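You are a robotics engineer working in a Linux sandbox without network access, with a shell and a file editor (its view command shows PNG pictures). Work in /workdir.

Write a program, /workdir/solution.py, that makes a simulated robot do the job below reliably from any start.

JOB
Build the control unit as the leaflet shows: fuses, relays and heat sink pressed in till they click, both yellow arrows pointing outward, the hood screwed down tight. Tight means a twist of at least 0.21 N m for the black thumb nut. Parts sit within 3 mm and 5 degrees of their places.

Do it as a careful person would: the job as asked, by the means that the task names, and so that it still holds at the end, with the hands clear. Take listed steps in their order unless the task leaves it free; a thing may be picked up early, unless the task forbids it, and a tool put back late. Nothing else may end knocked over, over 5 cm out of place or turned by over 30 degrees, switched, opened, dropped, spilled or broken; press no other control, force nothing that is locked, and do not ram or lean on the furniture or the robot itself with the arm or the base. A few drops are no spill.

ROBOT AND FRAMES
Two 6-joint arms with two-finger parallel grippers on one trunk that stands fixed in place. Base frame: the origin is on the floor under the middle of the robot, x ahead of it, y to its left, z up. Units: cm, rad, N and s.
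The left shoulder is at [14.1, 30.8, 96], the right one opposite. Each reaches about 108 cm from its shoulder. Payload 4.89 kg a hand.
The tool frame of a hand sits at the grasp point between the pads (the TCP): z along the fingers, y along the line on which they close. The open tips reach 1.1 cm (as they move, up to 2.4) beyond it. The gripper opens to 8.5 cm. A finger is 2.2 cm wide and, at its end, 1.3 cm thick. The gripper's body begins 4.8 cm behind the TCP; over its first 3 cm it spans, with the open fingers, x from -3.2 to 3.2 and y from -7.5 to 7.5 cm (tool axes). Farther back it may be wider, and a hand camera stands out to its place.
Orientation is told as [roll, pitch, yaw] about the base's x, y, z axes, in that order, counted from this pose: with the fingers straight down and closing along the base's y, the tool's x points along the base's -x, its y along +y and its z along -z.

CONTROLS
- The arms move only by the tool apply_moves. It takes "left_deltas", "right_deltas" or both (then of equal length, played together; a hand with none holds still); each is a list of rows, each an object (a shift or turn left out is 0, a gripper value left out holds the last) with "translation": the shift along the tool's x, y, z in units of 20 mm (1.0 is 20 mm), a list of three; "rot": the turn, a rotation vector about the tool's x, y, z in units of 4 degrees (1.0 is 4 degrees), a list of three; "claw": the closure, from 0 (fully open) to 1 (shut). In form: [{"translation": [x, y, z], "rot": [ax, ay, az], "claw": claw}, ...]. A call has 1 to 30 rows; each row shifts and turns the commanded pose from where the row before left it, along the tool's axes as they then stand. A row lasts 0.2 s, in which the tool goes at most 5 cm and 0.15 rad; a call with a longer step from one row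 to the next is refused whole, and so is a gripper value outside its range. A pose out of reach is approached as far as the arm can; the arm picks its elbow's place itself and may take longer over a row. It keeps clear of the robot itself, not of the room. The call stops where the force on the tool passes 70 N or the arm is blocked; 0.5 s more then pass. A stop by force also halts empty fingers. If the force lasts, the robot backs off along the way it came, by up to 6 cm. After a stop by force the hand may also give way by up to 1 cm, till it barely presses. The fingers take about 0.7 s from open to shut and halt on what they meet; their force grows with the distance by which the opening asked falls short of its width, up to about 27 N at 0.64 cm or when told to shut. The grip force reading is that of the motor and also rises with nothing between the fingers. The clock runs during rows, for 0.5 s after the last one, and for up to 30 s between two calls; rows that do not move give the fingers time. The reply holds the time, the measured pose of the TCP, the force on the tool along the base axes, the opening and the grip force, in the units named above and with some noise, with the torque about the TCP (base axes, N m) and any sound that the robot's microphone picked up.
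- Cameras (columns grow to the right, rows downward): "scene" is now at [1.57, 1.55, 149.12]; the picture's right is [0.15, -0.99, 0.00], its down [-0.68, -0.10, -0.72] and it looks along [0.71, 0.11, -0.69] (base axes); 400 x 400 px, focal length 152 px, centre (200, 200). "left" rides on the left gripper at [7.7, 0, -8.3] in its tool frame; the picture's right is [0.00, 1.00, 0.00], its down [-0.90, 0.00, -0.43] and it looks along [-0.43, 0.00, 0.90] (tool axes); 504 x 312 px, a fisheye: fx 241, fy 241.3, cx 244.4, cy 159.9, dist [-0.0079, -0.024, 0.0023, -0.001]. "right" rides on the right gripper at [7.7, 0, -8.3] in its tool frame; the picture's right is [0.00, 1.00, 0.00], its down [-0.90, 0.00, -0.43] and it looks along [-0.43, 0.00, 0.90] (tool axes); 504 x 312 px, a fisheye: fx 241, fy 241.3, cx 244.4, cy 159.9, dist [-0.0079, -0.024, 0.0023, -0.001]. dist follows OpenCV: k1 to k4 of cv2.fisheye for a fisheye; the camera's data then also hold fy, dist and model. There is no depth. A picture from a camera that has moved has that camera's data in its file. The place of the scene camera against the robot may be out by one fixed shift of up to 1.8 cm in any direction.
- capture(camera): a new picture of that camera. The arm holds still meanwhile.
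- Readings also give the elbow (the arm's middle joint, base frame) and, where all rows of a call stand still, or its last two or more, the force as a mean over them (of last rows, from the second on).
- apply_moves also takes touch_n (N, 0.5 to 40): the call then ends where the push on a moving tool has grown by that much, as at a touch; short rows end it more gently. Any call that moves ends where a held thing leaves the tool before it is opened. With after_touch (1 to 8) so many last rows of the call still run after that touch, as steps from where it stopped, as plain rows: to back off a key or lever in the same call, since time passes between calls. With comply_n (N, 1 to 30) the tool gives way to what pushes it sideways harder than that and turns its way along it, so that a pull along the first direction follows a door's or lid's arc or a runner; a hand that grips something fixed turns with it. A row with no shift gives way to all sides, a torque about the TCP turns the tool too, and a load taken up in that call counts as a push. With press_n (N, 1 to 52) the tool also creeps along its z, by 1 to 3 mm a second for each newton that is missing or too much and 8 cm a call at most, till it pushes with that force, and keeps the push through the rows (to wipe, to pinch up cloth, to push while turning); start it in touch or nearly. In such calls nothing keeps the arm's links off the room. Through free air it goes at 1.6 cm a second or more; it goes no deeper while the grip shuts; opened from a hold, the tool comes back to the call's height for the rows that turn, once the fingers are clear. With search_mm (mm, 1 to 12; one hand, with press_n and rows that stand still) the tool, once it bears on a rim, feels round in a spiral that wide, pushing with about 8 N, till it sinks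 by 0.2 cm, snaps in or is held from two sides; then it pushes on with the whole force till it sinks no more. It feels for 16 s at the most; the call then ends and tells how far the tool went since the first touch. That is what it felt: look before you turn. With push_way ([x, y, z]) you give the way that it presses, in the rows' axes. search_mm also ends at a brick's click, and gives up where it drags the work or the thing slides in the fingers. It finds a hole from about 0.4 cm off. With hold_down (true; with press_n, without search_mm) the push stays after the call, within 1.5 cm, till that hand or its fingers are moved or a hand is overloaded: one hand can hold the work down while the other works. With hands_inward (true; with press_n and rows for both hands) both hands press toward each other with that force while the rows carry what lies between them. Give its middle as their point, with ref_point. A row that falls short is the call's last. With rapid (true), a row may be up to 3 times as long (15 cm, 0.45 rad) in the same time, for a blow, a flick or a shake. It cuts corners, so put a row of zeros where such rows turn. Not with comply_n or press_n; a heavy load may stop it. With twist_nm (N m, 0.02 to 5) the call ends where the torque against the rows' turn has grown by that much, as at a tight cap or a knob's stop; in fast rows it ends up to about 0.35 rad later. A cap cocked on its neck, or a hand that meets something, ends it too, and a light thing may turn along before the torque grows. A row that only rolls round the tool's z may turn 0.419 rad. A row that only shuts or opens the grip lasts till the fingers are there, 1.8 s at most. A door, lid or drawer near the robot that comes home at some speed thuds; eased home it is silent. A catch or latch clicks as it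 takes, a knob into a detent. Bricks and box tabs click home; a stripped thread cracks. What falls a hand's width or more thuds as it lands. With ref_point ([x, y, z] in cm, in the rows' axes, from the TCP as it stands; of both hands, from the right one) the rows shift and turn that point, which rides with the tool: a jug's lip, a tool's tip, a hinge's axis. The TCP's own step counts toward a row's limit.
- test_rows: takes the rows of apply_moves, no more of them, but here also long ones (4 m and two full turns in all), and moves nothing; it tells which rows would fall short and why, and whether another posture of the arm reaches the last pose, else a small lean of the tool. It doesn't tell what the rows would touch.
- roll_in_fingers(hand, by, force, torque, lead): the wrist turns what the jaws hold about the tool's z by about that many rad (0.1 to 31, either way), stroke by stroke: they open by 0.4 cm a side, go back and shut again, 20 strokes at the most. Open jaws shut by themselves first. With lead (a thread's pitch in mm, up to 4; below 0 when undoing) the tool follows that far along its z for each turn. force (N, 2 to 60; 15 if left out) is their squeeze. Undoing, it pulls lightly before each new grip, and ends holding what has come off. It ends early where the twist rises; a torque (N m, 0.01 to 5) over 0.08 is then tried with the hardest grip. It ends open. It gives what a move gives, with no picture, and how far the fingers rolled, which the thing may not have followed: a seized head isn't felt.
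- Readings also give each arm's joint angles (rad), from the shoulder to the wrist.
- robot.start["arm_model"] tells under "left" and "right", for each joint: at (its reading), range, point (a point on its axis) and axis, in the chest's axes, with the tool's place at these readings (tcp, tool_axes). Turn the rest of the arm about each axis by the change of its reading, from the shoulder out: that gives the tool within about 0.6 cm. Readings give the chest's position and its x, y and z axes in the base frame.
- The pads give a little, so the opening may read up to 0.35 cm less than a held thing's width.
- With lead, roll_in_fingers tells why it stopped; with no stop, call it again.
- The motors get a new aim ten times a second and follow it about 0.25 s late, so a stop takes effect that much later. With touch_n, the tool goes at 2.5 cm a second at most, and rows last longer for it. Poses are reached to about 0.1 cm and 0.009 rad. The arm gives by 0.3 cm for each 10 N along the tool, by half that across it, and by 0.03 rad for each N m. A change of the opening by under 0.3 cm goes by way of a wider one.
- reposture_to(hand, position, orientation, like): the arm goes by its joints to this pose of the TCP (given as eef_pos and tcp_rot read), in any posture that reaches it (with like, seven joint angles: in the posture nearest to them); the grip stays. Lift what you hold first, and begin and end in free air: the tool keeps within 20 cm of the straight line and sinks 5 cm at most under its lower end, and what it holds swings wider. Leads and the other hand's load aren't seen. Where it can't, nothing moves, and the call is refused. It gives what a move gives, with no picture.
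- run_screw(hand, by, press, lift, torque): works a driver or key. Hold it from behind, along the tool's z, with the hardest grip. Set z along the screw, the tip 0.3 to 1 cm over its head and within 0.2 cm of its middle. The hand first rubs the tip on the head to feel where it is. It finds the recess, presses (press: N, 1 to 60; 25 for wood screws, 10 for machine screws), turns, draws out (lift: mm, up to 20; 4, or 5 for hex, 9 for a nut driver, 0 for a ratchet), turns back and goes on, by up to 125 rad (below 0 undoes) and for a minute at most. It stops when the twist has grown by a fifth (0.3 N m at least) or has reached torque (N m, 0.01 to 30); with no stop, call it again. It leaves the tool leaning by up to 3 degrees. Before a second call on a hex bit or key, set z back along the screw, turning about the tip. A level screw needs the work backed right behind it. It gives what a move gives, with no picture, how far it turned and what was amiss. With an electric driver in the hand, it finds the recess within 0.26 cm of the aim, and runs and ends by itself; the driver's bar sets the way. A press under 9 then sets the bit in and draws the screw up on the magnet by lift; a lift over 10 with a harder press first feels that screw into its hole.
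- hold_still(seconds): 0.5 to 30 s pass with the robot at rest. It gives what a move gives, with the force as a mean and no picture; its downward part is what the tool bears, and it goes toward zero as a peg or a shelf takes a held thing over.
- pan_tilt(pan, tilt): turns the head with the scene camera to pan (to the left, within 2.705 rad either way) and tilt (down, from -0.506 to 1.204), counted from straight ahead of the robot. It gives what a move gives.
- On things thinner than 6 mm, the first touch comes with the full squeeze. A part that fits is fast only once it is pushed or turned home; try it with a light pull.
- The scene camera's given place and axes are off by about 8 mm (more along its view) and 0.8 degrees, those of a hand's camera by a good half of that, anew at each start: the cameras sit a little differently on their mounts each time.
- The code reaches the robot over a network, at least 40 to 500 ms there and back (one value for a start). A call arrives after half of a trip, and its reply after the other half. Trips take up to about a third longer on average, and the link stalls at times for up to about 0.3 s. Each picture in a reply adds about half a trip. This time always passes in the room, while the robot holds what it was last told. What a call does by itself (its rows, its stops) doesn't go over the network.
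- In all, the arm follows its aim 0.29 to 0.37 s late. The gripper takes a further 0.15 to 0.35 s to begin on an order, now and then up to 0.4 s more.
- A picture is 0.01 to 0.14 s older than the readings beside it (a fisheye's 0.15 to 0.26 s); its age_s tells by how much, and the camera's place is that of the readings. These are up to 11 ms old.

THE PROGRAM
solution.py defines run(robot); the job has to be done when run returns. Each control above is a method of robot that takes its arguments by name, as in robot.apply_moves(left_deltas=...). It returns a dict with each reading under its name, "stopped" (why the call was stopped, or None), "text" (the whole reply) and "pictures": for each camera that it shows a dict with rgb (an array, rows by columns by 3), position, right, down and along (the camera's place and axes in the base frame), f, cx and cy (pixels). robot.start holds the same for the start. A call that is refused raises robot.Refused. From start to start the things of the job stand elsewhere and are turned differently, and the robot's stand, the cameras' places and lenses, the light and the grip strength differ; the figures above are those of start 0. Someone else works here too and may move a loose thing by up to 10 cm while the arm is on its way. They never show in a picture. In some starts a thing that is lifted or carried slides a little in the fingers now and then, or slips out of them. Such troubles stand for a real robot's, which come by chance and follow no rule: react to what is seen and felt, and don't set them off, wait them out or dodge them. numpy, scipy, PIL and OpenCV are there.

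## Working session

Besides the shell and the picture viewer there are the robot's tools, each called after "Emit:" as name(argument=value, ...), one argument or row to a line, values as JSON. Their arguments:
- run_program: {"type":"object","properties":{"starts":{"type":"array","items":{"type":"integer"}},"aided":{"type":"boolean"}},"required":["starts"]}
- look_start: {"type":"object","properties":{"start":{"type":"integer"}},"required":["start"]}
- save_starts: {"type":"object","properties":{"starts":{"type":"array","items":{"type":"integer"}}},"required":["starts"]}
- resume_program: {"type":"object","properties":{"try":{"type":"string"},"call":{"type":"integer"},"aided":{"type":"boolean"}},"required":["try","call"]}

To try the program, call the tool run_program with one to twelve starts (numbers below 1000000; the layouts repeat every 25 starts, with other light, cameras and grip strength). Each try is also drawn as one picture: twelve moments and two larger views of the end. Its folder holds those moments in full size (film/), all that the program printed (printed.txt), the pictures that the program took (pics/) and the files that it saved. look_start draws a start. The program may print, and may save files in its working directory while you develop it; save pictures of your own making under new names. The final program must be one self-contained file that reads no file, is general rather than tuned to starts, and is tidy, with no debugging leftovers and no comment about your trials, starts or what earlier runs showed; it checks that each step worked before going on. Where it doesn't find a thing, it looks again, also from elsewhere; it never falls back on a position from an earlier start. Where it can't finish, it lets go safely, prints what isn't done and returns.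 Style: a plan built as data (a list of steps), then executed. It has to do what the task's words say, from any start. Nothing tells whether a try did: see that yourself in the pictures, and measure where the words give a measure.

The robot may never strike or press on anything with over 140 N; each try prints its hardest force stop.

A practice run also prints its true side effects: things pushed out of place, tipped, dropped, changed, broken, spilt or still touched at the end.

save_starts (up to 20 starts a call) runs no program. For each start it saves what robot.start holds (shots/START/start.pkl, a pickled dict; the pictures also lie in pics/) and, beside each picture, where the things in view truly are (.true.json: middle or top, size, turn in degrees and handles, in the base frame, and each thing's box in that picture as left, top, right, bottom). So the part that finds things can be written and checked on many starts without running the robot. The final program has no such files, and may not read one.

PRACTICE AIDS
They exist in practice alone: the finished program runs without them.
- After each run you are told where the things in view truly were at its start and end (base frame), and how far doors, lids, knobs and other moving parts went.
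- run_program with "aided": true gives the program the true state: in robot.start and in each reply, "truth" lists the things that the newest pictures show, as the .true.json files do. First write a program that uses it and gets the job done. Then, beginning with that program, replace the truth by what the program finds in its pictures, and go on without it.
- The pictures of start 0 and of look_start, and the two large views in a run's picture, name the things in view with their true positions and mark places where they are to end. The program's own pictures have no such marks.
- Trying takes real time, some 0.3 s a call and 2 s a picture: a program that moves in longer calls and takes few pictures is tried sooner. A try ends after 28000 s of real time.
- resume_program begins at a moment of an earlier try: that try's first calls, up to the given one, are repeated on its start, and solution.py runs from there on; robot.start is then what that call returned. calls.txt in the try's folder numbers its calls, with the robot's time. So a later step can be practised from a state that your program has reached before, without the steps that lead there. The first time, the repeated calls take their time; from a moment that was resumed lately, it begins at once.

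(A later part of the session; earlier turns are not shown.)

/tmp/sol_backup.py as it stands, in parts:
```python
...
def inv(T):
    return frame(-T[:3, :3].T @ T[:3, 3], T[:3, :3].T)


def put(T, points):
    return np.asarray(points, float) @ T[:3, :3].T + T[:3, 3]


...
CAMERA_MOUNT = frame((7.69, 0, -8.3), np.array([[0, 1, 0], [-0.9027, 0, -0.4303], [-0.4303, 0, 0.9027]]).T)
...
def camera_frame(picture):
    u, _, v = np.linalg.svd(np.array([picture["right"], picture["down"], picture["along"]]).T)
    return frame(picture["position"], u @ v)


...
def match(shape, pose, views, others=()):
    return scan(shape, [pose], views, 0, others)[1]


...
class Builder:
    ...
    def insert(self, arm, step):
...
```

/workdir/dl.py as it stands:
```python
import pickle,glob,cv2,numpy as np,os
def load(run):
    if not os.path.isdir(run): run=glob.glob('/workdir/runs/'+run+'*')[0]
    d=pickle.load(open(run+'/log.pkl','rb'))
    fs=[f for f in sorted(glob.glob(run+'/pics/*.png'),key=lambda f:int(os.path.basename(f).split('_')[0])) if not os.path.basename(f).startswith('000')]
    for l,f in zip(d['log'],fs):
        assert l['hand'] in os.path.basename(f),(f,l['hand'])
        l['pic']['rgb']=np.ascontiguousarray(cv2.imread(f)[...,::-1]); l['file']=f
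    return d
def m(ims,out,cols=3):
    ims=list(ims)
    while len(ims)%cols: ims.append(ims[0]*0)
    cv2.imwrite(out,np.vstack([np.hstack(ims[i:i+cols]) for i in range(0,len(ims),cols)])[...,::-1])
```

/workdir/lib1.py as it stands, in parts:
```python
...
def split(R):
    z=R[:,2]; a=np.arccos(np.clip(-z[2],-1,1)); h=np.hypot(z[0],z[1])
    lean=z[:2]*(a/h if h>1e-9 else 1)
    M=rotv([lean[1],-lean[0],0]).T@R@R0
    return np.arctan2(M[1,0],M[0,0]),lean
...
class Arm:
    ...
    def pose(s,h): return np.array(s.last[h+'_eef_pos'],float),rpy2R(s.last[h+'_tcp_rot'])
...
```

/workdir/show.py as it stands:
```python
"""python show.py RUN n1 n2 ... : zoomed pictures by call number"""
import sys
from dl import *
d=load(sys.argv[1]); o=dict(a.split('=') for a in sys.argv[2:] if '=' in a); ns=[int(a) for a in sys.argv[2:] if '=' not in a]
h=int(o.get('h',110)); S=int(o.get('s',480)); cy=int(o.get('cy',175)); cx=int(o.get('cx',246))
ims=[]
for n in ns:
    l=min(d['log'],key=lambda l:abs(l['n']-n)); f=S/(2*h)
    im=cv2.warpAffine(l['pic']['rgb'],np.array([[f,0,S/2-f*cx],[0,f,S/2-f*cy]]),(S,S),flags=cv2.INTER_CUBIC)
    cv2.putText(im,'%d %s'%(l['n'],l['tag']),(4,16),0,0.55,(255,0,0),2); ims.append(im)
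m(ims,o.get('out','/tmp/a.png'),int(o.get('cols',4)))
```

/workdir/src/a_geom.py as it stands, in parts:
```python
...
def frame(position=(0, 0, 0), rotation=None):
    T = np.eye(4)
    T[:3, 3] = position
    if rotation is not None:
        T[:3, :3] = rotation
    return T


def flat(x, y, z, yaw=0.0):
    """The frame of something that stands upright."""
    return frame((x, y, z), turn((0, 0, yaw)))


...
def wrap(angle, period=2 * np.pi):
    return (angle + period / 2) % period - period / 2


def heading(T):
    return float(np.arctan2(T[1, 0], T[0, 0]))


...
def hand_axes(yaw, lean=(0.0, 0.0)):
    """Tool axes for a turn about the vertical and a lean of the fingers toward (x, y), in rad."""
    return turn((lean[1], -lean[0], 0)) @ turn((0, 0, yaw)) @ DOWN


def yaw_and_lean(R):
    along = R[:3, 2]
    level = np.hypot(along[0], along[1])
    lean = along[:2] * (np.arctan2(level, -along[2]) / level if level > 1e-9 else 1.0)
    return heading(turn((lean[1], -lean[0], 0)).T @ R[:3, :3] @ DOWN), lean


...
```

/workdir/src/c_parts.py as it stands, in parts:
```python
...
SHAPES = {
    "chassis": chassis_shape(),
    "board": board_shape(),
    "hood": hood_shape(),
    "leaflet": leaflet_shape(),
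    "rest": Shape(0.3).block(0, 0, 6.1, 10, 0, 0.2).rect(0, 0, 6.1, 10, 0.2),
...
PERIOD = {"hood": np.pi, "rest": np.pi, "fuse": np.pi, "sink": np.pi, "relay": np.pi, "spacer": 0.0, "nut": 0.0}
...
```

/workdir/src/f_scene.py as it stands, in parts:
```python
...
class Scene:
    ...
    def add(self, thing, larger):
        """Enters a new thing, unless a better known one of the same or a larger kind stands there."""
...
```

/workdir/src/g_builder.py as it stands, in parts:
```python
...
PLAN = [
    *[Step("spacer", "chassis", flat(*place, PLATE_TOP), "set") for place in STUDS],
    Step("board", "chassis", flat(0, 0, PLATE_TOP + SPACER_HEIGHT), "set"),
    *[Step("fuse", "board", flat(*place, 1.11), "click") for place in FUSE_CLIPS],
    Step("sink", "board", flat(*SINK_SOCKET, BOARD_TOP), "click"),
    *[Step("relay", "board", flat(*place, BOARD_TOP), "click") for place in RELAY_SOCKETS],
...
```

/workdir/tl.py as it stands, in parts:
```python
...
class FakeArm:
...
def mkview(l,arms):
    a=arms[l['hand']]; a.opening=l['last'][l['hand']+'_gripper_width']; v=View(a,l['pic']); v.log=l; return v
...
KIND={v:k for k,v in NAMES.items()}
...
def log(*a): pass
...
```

```bash
cd /workdir && grep -E "close fuse|hover fuse|held fuse" runs/014_start100/dev.txt runs/014_start101/dev.txt runs/014_start107/dev.txt runs/014_start108/dev.txt| cut -d: -f2- | grep -v "hover fuse. hover" | cut -c1-170
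```

```text
[150 270s hover fuse] grasp left 1.000 0.000 1.220
[152 271s close fuse] close look 0.469 [0.004 0.05  0.    0.    0.    0.016] truth-est [-0.05 -0.03  0.01] yaw 0.1 tilt 9
[155 276s close fuse] gripped 1.740 [0.7 0.5 0.3] [ 0.006 -0.073  0.122 -0.002 -0.001 -0.001]
[155 276s close fuse] TROUBLE the fingers did not close on the fuse
[161 287s hover fuse] grasp left 1.000 0.000 1.235
[163 289s close fuse] close look 0.470 [-0.002  0.001  0.     0.     0.     0.028] truth-est [0.05 0.03 0.01] yaw 0.2 tilt 9
[166 294s close fuse] gripped 0.980 [-0.1 -0.3  0.2] [0.061 0.069 0.006 0.001 0.002 0.004]
[168 295s held fuse] hold 0.980 [0.367 0.418] [-0.22   0.011  0.283  0.    -0.014 -0.   ] truth-est [-0.02  0.03  0.03] yaw 0.5 tilt 9
[133 257s hover fuse] grasp left 1.000 0.000 1.536
[135 259s close fuse] close look 0.459 [0.048 0.056 0.    0.    0.    0.008] truth-est [ 0.07 -0.08  0.01] yaw 0.3 tilt 9
[138 264s close fuse] gripped 1.740 [-0.3 -0.7  0.2] [-0.064 -0.034  0.129  0.002 -0.002  0.006]
[138 264s close fuse] TROUBLE the fingers did not close on the fuse
[144 276s hover fuse] grasp left 1.000 0.000 1.549
[146 278s close fuse] close look 0.457 [0.003 0.025 0.    0.    0.    0.012] truth-est [ 0.11 -0.09  0.01] yaw -0.3 tilt 9
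[149 283s close fuse] gripped 0.950 [-0.2  0.3  3.1] [ 0.048 -0.074 -0.27   0.002  0.003 -0.002]
[151 285s held fuse] hold 0.950 [0.359 0.388] [-0.112 -0.002  0.111  0.     0.012 -0.001] truth-est [-0.04  0.02 -0.01] yaw -0.4 tilt 6
[166 315s hover fuse] grasp left 1.000 0.000 1.469
[168 317s close fuse] close look 0.451 [0.033 0.064 0.    0.    0.    0.032] truth-est [ 0.06 -0.04  0.  ] yaw -0.9 tilt 131
[170 321s close fuse] TROUBLE stopped in row 6: TOUCH
[176 332s hover fuse] grasp left 1.000 0.000 1.532
[178 334s close fuse] close look 0.473 [-0.007  0.014  0.     0.     0.     0.082] truth-est [ 0.07 -0.01  0.  ] yaw -0.1 tilt 131
[181 340s close fuse] gripped 0.990 [-0.1 -0.6  0.6] [ 0.06  -0.033  0.035 -0.002  0.001  0.013]
[183 341s held fuse] hold 0.990 [0.296 0.294] [ 0.05  -0.002 -0.048  0.     0.047 -0.001] truth-est [-0.03  0.1  -0.  ] yaw -0.4 tilt 110
[198 369s hover fuse] grasp left 1.000 0.000 1.545
[200 371s close fuse] close look 0.397 [0.022 0.045 0.    0.    0.    0.008] truth-est [ 0.06 -0.08  0.01] yaw -0.3 tilt 9
[203 376s close fuse] gripped 1.000 [-0.4 -0.3  1.1] [ 0.034  0.109  0.039 -0.004 -0.002 -0.003]
[205 378s held fuse] hold 1.000 [0.314 0.397] [-0.234  0.005  0.245 -0.     0.001 -0.001] truth-est [-0.13  0.09 -0.02] yaw 0.5 tilt 2
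[225 415s hover fuse] grasp left 1.000 0.200 1.401
[227 417s close fuse] close look 0.437 [0.037 0.012 0.    0.    0.    0.001] truth-est [ 0.08 -0.12 -0.03] yaw 0.2 tilt 32
[229 421s close fuse] TROUBLE stopped in row 6: TOUCH
[235 431s hover fuse] grasp left 1.000 0.200 1.395
[237 433s close fuse] close look 0.423 [ 0.044  0.023  0.     0.     0.    -0.009] truth-est [ 0.09 -0.12 -0.03] yaw 0.4 tilt 32
[239 437s close fuse] TROUBLE stopped in row 6: TOUCH
[245 447s hover fuse] grasp left 1.000 0.200 1.406
[247 449s close fuse] close look 0.448 [0.016 0.011 0.    0.    0.    0.007] truth-est [ 0.11 -0.12 -0.03] yaw 0.1 tilt 32
[250 455s close fuse] gripped 0.990 [-0.6  0.6  0.6] [-0.126  0.03  -0.046  0.005 -0.002 -0.001]
[252 456s held fuse] hold 0.990 [0.223 0.256] [-0.34   0.009  0.472 -0.    -0.082 -0.   ] truth-est [-0.05  0.05  0.05] yaw 0.0 tilt 44
[184 343s hover fuse] grasp left 1.000 0.000 -1.170
[186 345s close fuse] close look 0.483 [-0.013 -0.021  0.     0.     0.    -0.007] truth-est [-0.01  0.07  0.05] yaw 1.1 tilt 9
[189 351s close fuse] gripped 0.990 [-0.9  0.4  4.9] [ 0.074  0.152 -0.273  0.005  0.002 -0.006]
[191 352s held fuse] hold 0.990 [0.342 0.416] [-0.059  0.002  0.046 -0.     0.059  0.001] truth-est [-0.05  0.01 -0.03] yaw -0.2 tilt 7
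[206 387s hover fuse] grasp left 1.000 0.200 -1.189
[208 389s close fuse] close look 0.506 [-0.01  -0.021  0.     0.     0.    -0.01 ] truth-est [0.04 0.06 0.05] yaw -0.5 tilt 9
[211 395s close fuse] gripped 1.010 [-0.7  0.6  2.9] [-0.134 -0.076 -0.111  0.001  0.    -0.003]
[213 396s held fuse] hold 1.010 [0.33  0.374] [-0.303  0.004  0.377  0.    -0.053  0.001] truth-est [-0.1   0.08 -0.05] yaw 0.3 tilt 2
[226 424s hover fuse] grasp left 1.000 0.200 1.423
[228 427s close fuse] close look 0.242 [ 0.096 -0.443  0.     0.     0.    -0.001] truth-est [-0.32  0.34  1.81] yaw -0.3 tilt 120
[230 430s close fuse] TROUBLE stopped in row 3: TOUCH
[236 442s hover fuse] grasp left 1.000 0.200 1.451
[238 445s close fuse] close look 0.243 [ 0.098 -0.357  0.     0.     0.    -0.03 ] truth-est [-0.29  0.39  1.81] yaw 3.3 tilt 120
[240 448s close fuse] TROUBLE stopped in row 3: TOUCH
[246 460s hover fuse] grasp left 1.000 0.200 1.413
[248 463s close fuse] close look 0.335 [ 0.016 -0.352  0.     0.     0.    -0.013] truth-est [-0.23  1.14  1.81] yaw 0.0 tilt 120
[250 466s close fuse] TROUBLE stopped in row 2: TOUCH
[140 266s hover fuse] grasp left 1.000 0.000 -1.215
[142 268s close fuse] close look 0.443 [ 0.015 -0.041  0.     0.     0.    -0.02 ] truth-est [ 0.07 -0.01  0.02] yaw 0.8 tilt 9
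[145 273s close fuse] gripped 0.970 [-1.2  0.5  4.3] [ 0.114 -0.159 -0.211 -0.007  0.005 -0.004]
[147 275s held fuse] hold 0.970 [0.308 0.38 ] [-0.325  0.016  0.506  0.    -0.072  0.002] truth-est [ 0.01 -0.07 -0.03] yaw -0.4 tilt 6
[162 310s hover fuse] grasp left 1.000 0.000 -1.229
[164 312s close fuse] close look 0.430 [ 0.057  0.184  0.     0.     0.    -0.009] truth-est [-0.04 -0.2   0.02] yaw 0.5 tilt 9
[167 318s close fuse] gripped 1.750 [ 0.6  0.  -0.2] [ 0.064  0.044  0.051 -0.     0.003 -0.001]
[167 318s close fuse] TROUBLE the fingers did not close on the fuse
[173 329s hover fuse] grasp left 1.000 0.000 -1.220
[175 331s close fuse] close look 0.440 [0.014 0.173 0.    0.    0.    0.   ] truth-est [ 0.06 -0.19  0.02] yaw -0.5 tilt 9
[178 336s close fuse] gripped 1.000 [ 0.1 -1.1  1. ] [-0.051  0.126  0.039 -0.    -0.    -0.001]
[180 338s held fuse] hold 1.000 [0.305 0.348] [-0.195 -0.014  0.427  0.    -0.085  0.   ] truth-est [ 0.2  -0.04 -0.09] yaw 0.4 tilt 10
[180 338s held fuse] TROUBLE there is no room to put the fuse down
```

```bash
cd /workdir && python show.py 014_start100 152 163 168 s=400 h=70 cy=190 cols=4 out=/tmp/b.png && python show.py 014_start107 208 213 228 238 s=400 h=90 cy=190 out=/tmp/c.png && python show.py 014_start104 56 58 111 113 s=400 h=40 cy=185 out=/tmp/d.png && python - <<'E'
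import cv2,numpy as np
a=[cv2.imread('/tmp/%s.png'%k) for k in 'bcd']
f=cv2.imread('/workdir/runs/008_start6/pics/137_left.png'); a[0][:,1200:]=cv2.resize(f[60:260,150:350],(400,400),interpolation=cv2.INTER_CUBIC)
cv2.imwrite('/tmp/a.png',np.vstack(a))
E
```

```text
(no output)
```

View /tmp/a.png

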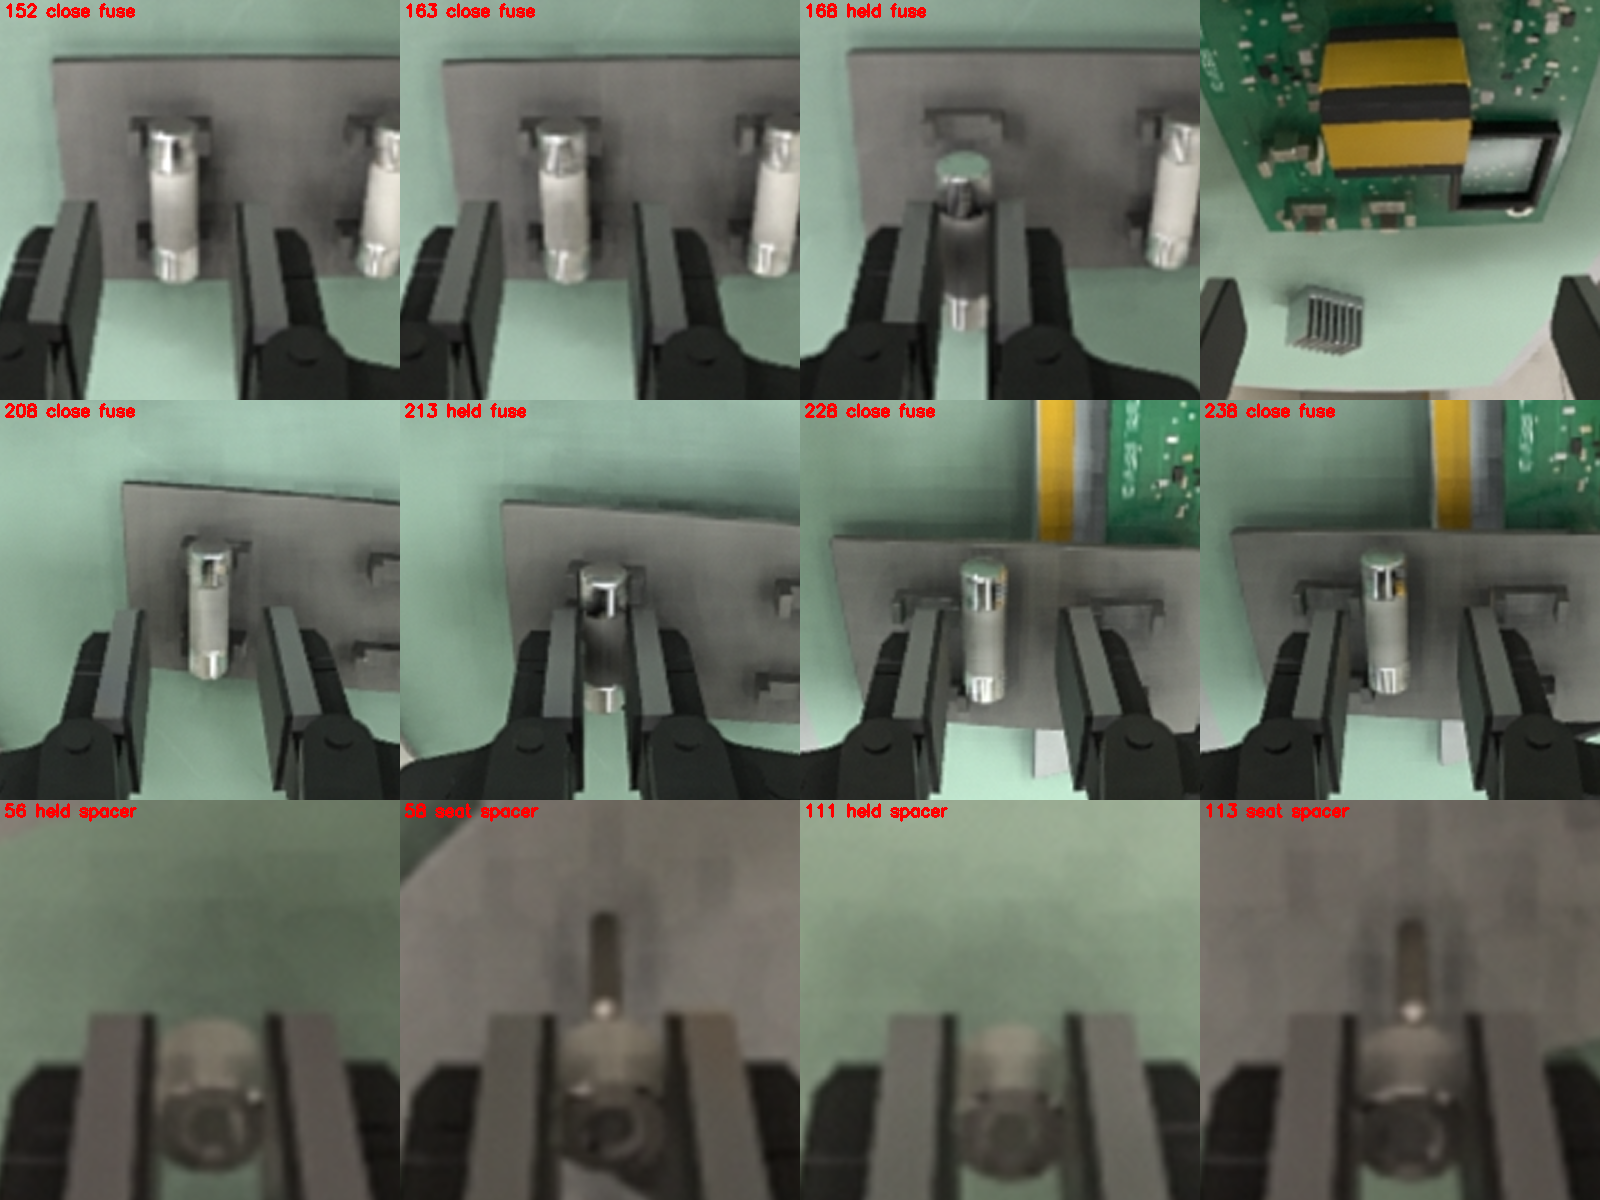

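```bash
cd /workdir && cat > slides.py <<'E'
"""true in-hand changes"""
import sys
from tl import *
for run in sorted(sum([glob.glob('/workdir/runs/'+r+'*') for r in sys.argv[1:]],[])):
    d=pickle.load(open(run+'/log.pkl','rb')); first=None; out=[]
    for l in d['log']:
        k=l.get('kept',{})
        if 'hold' not in k or l['tag'].startswith('slip'): 
            if l['tag'].startswith(('close','hover')): first=None
            continue
        tool=camera_frame(l['pic'])@inv(CAMERA_MOUNT); est=tool@k['hold']
        c=[t for t in l['truth'] or [] if KIND.get(t['name'])==k['kind']]
        if not c: continue
        t=min(c,key=lambda t:np.linalg.norm(t['centre']-est[:3,3]))
        mid={'fuse':0,'board':1.36,'hood':4.6}.get(k['kind'],SHAPES[k['kind']].extent[2]/2)
        loc=put(inv(tool),t['centre'])
        if first is None: first=put(k['hold'],(0,0,mid)); last=first; lastyaw=0
        dy=np.degrees(wrap(np.radians(t['yaw'])-heading(est),np.pi)) if PERIOD.get(k['kind'])!=0 else 0
        if np.abs(loc-last).max()>0.2 and np.abs(loc-last).max()<3: out.append('%d %s %s tilt %s yaw %.0f'%(l['n'],l['tag'],(loc-last).round(2),t.get('tilt'),dy))
        last=loc
    print(run.split('/')[-1],'; '.join(out))
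E
python slides.py 014; grep -h -B3 -A1 "slipped" runs/014*/dev.txt | cut -c1-330; grep -h -B2 "spacer is not where" runs/014*/dev.txt | cut -c1-230
```

```text
014_start100 
014_start101 76 held spacer [-0.24  0.02  0.08] tilt 0 yaw 0
014_start102 103 held spacer [-0.23  0.03  0.07] tilt 0 yaw 0
014_start103 
014_start104 
014_start105 
014_start106 
014_start107 
014_start108 180 held fuse [ 0.2  -0.04 -0.09] tilt 10 yaw 0
014_start109 
014_start110 
014_start111 
[146 278s close fuse] close look 0.457 [0.003 0.025 0.    0.    0.    0.012] truth-est [ 0.11 -0.09  0.01] yaw -0.3 tilt 9
[149 283s close fuse] gripped 0.950 [-0.2  0.3  3.1] [ 0.048 -0.074 -0.27   0.002  0.003 -0.002]
[151 285s held fuse] hold 0.950 [0.359 0.388] [-0.112 -0.002  0.111  0.     0.012 -0.001] truth-est [-0.04  0.02 -0.01] yaw -0.4 tilt 6
[152 288s seat fuse] TROUBLE the fuse has slipped out
[162 308s slip] slipped {'name': 'cartridge fuse', 'centre': [83.5, 28.9, 74.5], 'size': [3.8, 1.0, 1.0], 'yaw': -83.0, 'tilt': 131, 'foot_top_z': [73.8, 75.2]} [78.185 22.133 75.034] [-7.918  8.87   0.466]
[165 311s hover fuse] hover **MISSED fuse [92.6 38.  77.1] 
--
[53 114s close spacer] close look 0.443 [0.038 0.029 0.    0.    0.    0.   ] truth-est [0.05 0.02 0.01] yaw 0.0 tilt 0
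[56 120s close spacer] gripped 1.200 [0.9 0.  0.1] [-0.073  0.001  0.073  0.002 -0.003  0.006]
[58 121s held spacer] hold 1.200 [0.345 0.345] [-0.286  0.009  0.432  0.     0.019 -0.   ] truth-est [0.02 0.05 0.05] yaw -0.0 tilt 0
[59 125s seat spacer] TROUBLE the spacer has slipped out
[69 143s slip] slipped {'name': 'white spacer', 'centre': [65.9, 25.9, 74.6], 'size': [1.2, 1.2, 1.2], 'yaw': 19.0, 'tilt': 0, 'foot_top_z': [74.0, 75.2]} [70.794 15.134 74.995] [-4.934 -8.799  0.605]
[72 149s hover spacer] hover **MISSED spacer [60.4 37.9 76.1] 
======== step 3 spacer cpu 24
[91 171s hover spacer] hover board 0.8/1; fan 0.8/0; inlet 0.3/178; hood 0.8/0; relay 0.8/-1; relay 0.7/2; sink 0.9/-85 
[91 171s hover spacer] TROUBLE the spacer is not where it was
--
[29 79s hover spacer] grasp right 1.180 0.000 0.107
[31 82s close spacer] close look 0.040 [0.31  0.339 0.    0.    0.    0.   ] truth-est [-8.4  4.8 -0.1] yaw 0.0 tilt 0
[31 82s close spacer] TROUBLE the spacer is not where it was
[36 90s hover spacer] hover fan 0.8/0; inlet 0.6/179; hood 1.2/-1; **MISSED fuse [ 87.1 -11.9  75.3]; **MISSED fuse [90.2 -8.3 75.3]; sink 0.7/15; nut 0.9/0 
[36 90s hover spacer] TROUBLE the spacer is not where it was
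```

```bash
cd /workdir && cat > err.py <<'E'
"""true lateral error at the last look before the first lowering, in tool axes"""
import sys
from tl import *
R=collections.defaultdict(list)
for run in sorted(sum([glob.glob('/workdir/runs/'+r+'*') for r in sys.argv[1:]],[])):
    d=pickle.load(open(run+'/log.pkl','rb')); L={l['n']:l for l in d['log']}; C={c['n']:c for c in d['calls']}
    import re
    step=None; seen=set(); slid=False
    for line in open(run+'/dev.txt'):
        mm=re.match(r'======== step (\d+)',line)
        if mm: step=int(mm[1])
        mm=re.match(r'\[(\d+) .*\] lowered .*? (-?\d+\.\d+) \[',line)
        if mm and step not in seen:
            seen.add(step); n=int(mm[1]); l=L.get(n-1) or L.get(n-2); S=PLAN[step]
            tool=camera_frame(l['pic'])@inv(CAMERA_MOUNT); est=tool@l['kept']['hold']
            T=[u for u in map(truthing,l['truth']) if u]
            part=min([u for u in T if u.kind==S.kind] or [None],key=lambda u:u and np.linalg.norm(u.place-est[:3,3])); host=[u for u in T if u.kind==S.host]
            if not part or not host or np.linalg.norm(part.place-est[:3,3])>1: continue
            seat=host[0].pose@S.seat
            if S.kind=='nut' and np.linalg.norm((seat[:3,3]-part.place)[:2])>3: seat=host[0].pose@flat(0,0,0,np.pi)@S.seat
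            moved=np.array(C[n]['r'][l['hand']+'_eef_pos'])-l['last'][l['hand']+'_eef_pos']
            yaw=hand_axes(yaw_and_lean(tool)[0])
            R[S.kind].append([*((part.place-seat[:3,3])@yaw)[:2],*(moved@yaw)[:2],float(mm[2]),int(run.split('start')[1])])
for k,v in R.items():
    v=np.array(v); ok=np.abs(v[:,:2]).max(1)<0.5
    print(k,len(v),'mean',v[ok,:4].mean(0),'sd',v[ok,:4].std(0))
    print('   ',' '.join('(%.2f %.2f|%.2f)'%(a[0],a[1],a[4]) for a in v))
E
python err.py 014
cat > /tmp/h.py <<'E'
import sys; sys.path.insert(0,'/workdir')
from tl import *
R=collections.defaultdict(list)
for run in sorted(sum([glob.glob('/workdir/runs/'+r+'*') for r in sys.argv[1:]],[])):
    d=load(run); hold=None
    for l in d['log']:
        k=l.get('kept',{})
        if 'hold' not in k or l['tag']=='slip': continue
        if l['tag'].startswith('held'): hold=k['hold']
        if l['tag'].startswith('stuck'): continue
        a=FakeArm(); a.lens=k['lens']; v=mkview(l,{l['hand']:a}); sh=SHAPES[k['kind']]; pose=v.tool@hold
        zs=np.arange(-0.4,0.61,0.05)
        q=np.array([match(sh,v.tool@frame((0,0,z))@hold,[v]) for z in zs])
        near=q[np.abs(zs)<0.11].max()
        R[k['kind']].append((zs[q.argmax()],q.max(),q.max()-near,near,near-q[np.abs(zs)>0.24].max()))
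for k,v in R.items():
    v=np.array(v); print(k,len(v)); print(np.percentile(v,[0,5,25,50,75,95,100],axis=0).T)
E
python /tmp/h.py 014
```

```text
spacer 48 mean [-0.042  0.017 -0.002  0.002] sd [0.101 0.049 0.056 0.051]
    (0.03 0.10|0.05) (0.00 0.00|0.03) (-0.14 0.04|2.09) (-0.10 0.03|2.10) (0.00 0.00|0.06) (0.00 0.00|0.07) (-0.19 -0.05|2.14) (-0.10 0.03|2.14) (-0.05 0.10|1.03) (-0.02 -0.13|0.06) (-0.12 0.05|2.10) (0.09 0.03|1.77) (-0.09 -0.05|2.09) (0.00 0.00|0.06) (0.00 0.00|0.10) (0.00 0.00|2.10) (0.05 -0.09|0.46) (0.28 0.00|1.58) (-0.10 -0.03|2.05) (0.32 0.02|1.78) (-0.05 0.09|2.12) (0.03 0.10|0.07) (-0.10 -0.03|2.10) (-0.10 0.03|2.14) (0.00 0.00|2.06) (-0.09 0.05|0.08) (-0.14 0.04|2.07) (-0.10 0.03|2.10) (0.00 0.00|1.49) (-0.10 0.03|0.07) (-0.10 -0.03|0.09) (-0.10 0.03|2.10) (0.00 0.00|0.25) (0.05 0.09|0.07) (-0.09 -0.05|2.07) (0.00 0.00|0.09) (-0.07 0.00|2.18) (-0.09 -0.01|0.02) (-0.02 0.02|0.37) (-0.11 -0.07|2.08) (-0.07 0.01|2.13) (-0.06 0.09|2.07) (-0.22 0.07|2.14) (-0.21 0.03|2.12) (0.15 0.05|1.83) (-0.06 0.09|0.05) (-0.11 0.08|2.11) (-0.11 0.03|2.09)
board 10 mean [-0.03  -0.006  0.007 -0.03 ] sd [0.046 0.063 0.07  0.08 ]
    (0.00 0.00|0.11) (-0.10 0.00|0.06) (0.00 0.00|0.07) (0.00 -0.10|1.01) (-0.10 -0.00|0.89) (-0.10 0.00|0.08) (0.00 0.00|0.12) (-0.00 -0.10|0.08) (0.00 0.00|0.04) (-0.00 0.14|0.03)
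fuse 7 mean [-0.043 -0.029 -0.003  0.036] sd [0.049 0.116 0.072 0.082]
    (0.00 0.00|0.42) (-0.10 0.00|0.34) (-0.00 -0.30|0.40) (-0.10 -0.00|0.47) (0.00 0.00|0.46) (-0.10 0.10|0.42) (0.00 0.00|0.35)
spacer 170
[[-0.2   -0.15  -0.05  -0.     0.05   0.1    0.15 ]
 [ 0.099  0.172  0.214  0.263  0.301  0.403  0.476]
 [ 0.     0.     0.     0.     0.     0.002  0.113]
 [ 0.099  0.166  0.213  0.26   0.301  0.403  0.476]
 [-0.082  0.061  0.137  0.19   0.243  0.307  0.465]]
board 51
[[-0.05  -0.    -0.     0.05   0.05   0.05   0.05 ]
 [ 0.587  0.605  0.647  0.666  0.677  0.696  0.698]
 [ 0.     0.     0.     0.     0.     0.     0.   ]
 [ 0.587  0.605  0.647  0.666  0.677  0.696  0.698]
 [ 0.088  0.108  0.137  0.167  0.186  0.205  0.216]]
fuse 52
[[-0.15  -0.123 -0.05  -0.05  -0.     0.1    0.15 ]
 [ 0.217  0.231  0.308  0.345  0.368  0.427  0.472]
 [ 0.     0.     0.     0.     0.     0.002  0.009]
 [ 0.217  0.231  0.307  0.345  0.368  0.427  0.472]
 [ 0.029  0.04   0.077  0.119  0.156  0.327  0.368]]
```

```bash
cd /workdir && cat > bias.py <<'E'
import sys,re
from tl import *
R=collections.defaultdict(list); M=collections.defaultdict(list)
for run in sorted(sum([glob.glob('/workdir/runs/'+r+'*') for r in sys.argv[1:]],[])):
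    d=pickle.load(open(run+'/log.pkl','rb')); L={l['n']:l for l in d['log']}; C={c['n']:c for c in d['calls']}
    for line in open(run+'/dev.txt'):
        mm=re.match(r'\[(\d+) \d+s (\w+) (\w+)\] (close look|host|hold) .*truth-est \[(.*?)\]',line)
        if mm:
            l=L[int(mm[1])]; tool=camera_frame(l['pic'])@inv(CAMERA_MOUNT); e=np.array(mm[5].split(),float)
            if mm[4]!='hold': e=e@hand_axes(yaw_and_lean(tool)[0])
            if np.abs(e).max()<0.3: R[(mm[3],mm[2],mm[4])].append(e)
    last=None
    for c in d['calls']:
        side='left' if 'left_deltas' in c['kw'] else 'right'
        p=np.array(c['r'][side+'_eef_pos'])
        if c['kw'].get('touch_n') and last is not None and np.linalg.norm(c['r'][side+'_wrist_force'])<1.5: M[c['tag'].split()[0]].append((p-last)[:2])
        last=p
for k in sorted(R): v=np.array(R[k]); print(k,len(v),v.mean(0),v.std(0))
for k,v in M.items(): print(k,np.histogram(np.abs(v).ravel(),np.arange(0,0.21,0.02))[0])
E
python bias.py 014
```

```text
('board', 'close', 'close look') 14 [0.015 0.009 0.053] [0.066 0.044 0.034]
('board', 'done', 'host') 10 [ 0.012 -0.007  0.038] [0.036 0.04  0.029]
('board', 'held', 'hold') 14 [ 0.034 -0.004  0.05 ] [0.054 0.035 0.05 ]
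('board', 'seat', 'hold') 37 [-0.011  0.009  0.071] [0.044 0.034 0.056]
('board', 'seat', 'host') 33 [-0.005  0.006  0.043] [0.052 0.066 0.033]
('fuse', 'close', 'close look') 28 [-0.05   0.014  0.016] [0.085 0.054 0.043]
('fuse', 'done', 'host') 4 [-0.06  0.07 -0.05] [0.053 0.018 0.019]
('fuse', 'held', 'hold') 20 [-0.037  0.021  0.009] [0.078 0.046 0.045]
('fuse', 'seat', 'hold') 32 [-0.043  0.018  0.007] [0.061 0.037 0.056]
('fuse', 'seat', 'host') 26 [-0.   -0.01 -0.04] [0.101 0.099 0.04 ]
('fuse', 'stuck', 'hold') 10 [-0.025  0.011 -0.055] [0.062 0.033 0.029]
('fuse', 'stuck', 'host') 12 [-0.003 -0.052 -0.034] [0.096 0.119 0.005]
('spacer', 'close', 'close look') 59 [-0.087  0.003  0.048] [0.058 0.051 0.037]
('spacer', 'done', 'host') 47 [-0.023 -0.     0.046] [0.04  0.037 0.034]
('spacer', 'held', 'hold') 59 [-0.086 -0.003  0.048] [0.068 0.041 0.048]
('spacer', 'seat', 'hold') 108 [-0.071  0.011  0.046] [0.083 0.047 0.067]
('spacer', 'seat', 'host') 114 [-0.035  0.002  0.053] [0.058 0.042 0.035]
('spacer', 'stuck', 'hold') 12 [-0.009 -0.003  0.031] [0.162 0.051 0.115]
('spacer', 'stuck', 'host') 18 [-0.038 -0.005  0.066] [0.085 0.051 0.038]
close [64 33 15 29 21 11 10  5  2  0]
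seat [35 28 12 18  7  5  3  4  0  1]
held [4 2 2 2 3 0 0 1 0 0]
stuck [3 2 3 5 1 1 1 0 0 0]
```

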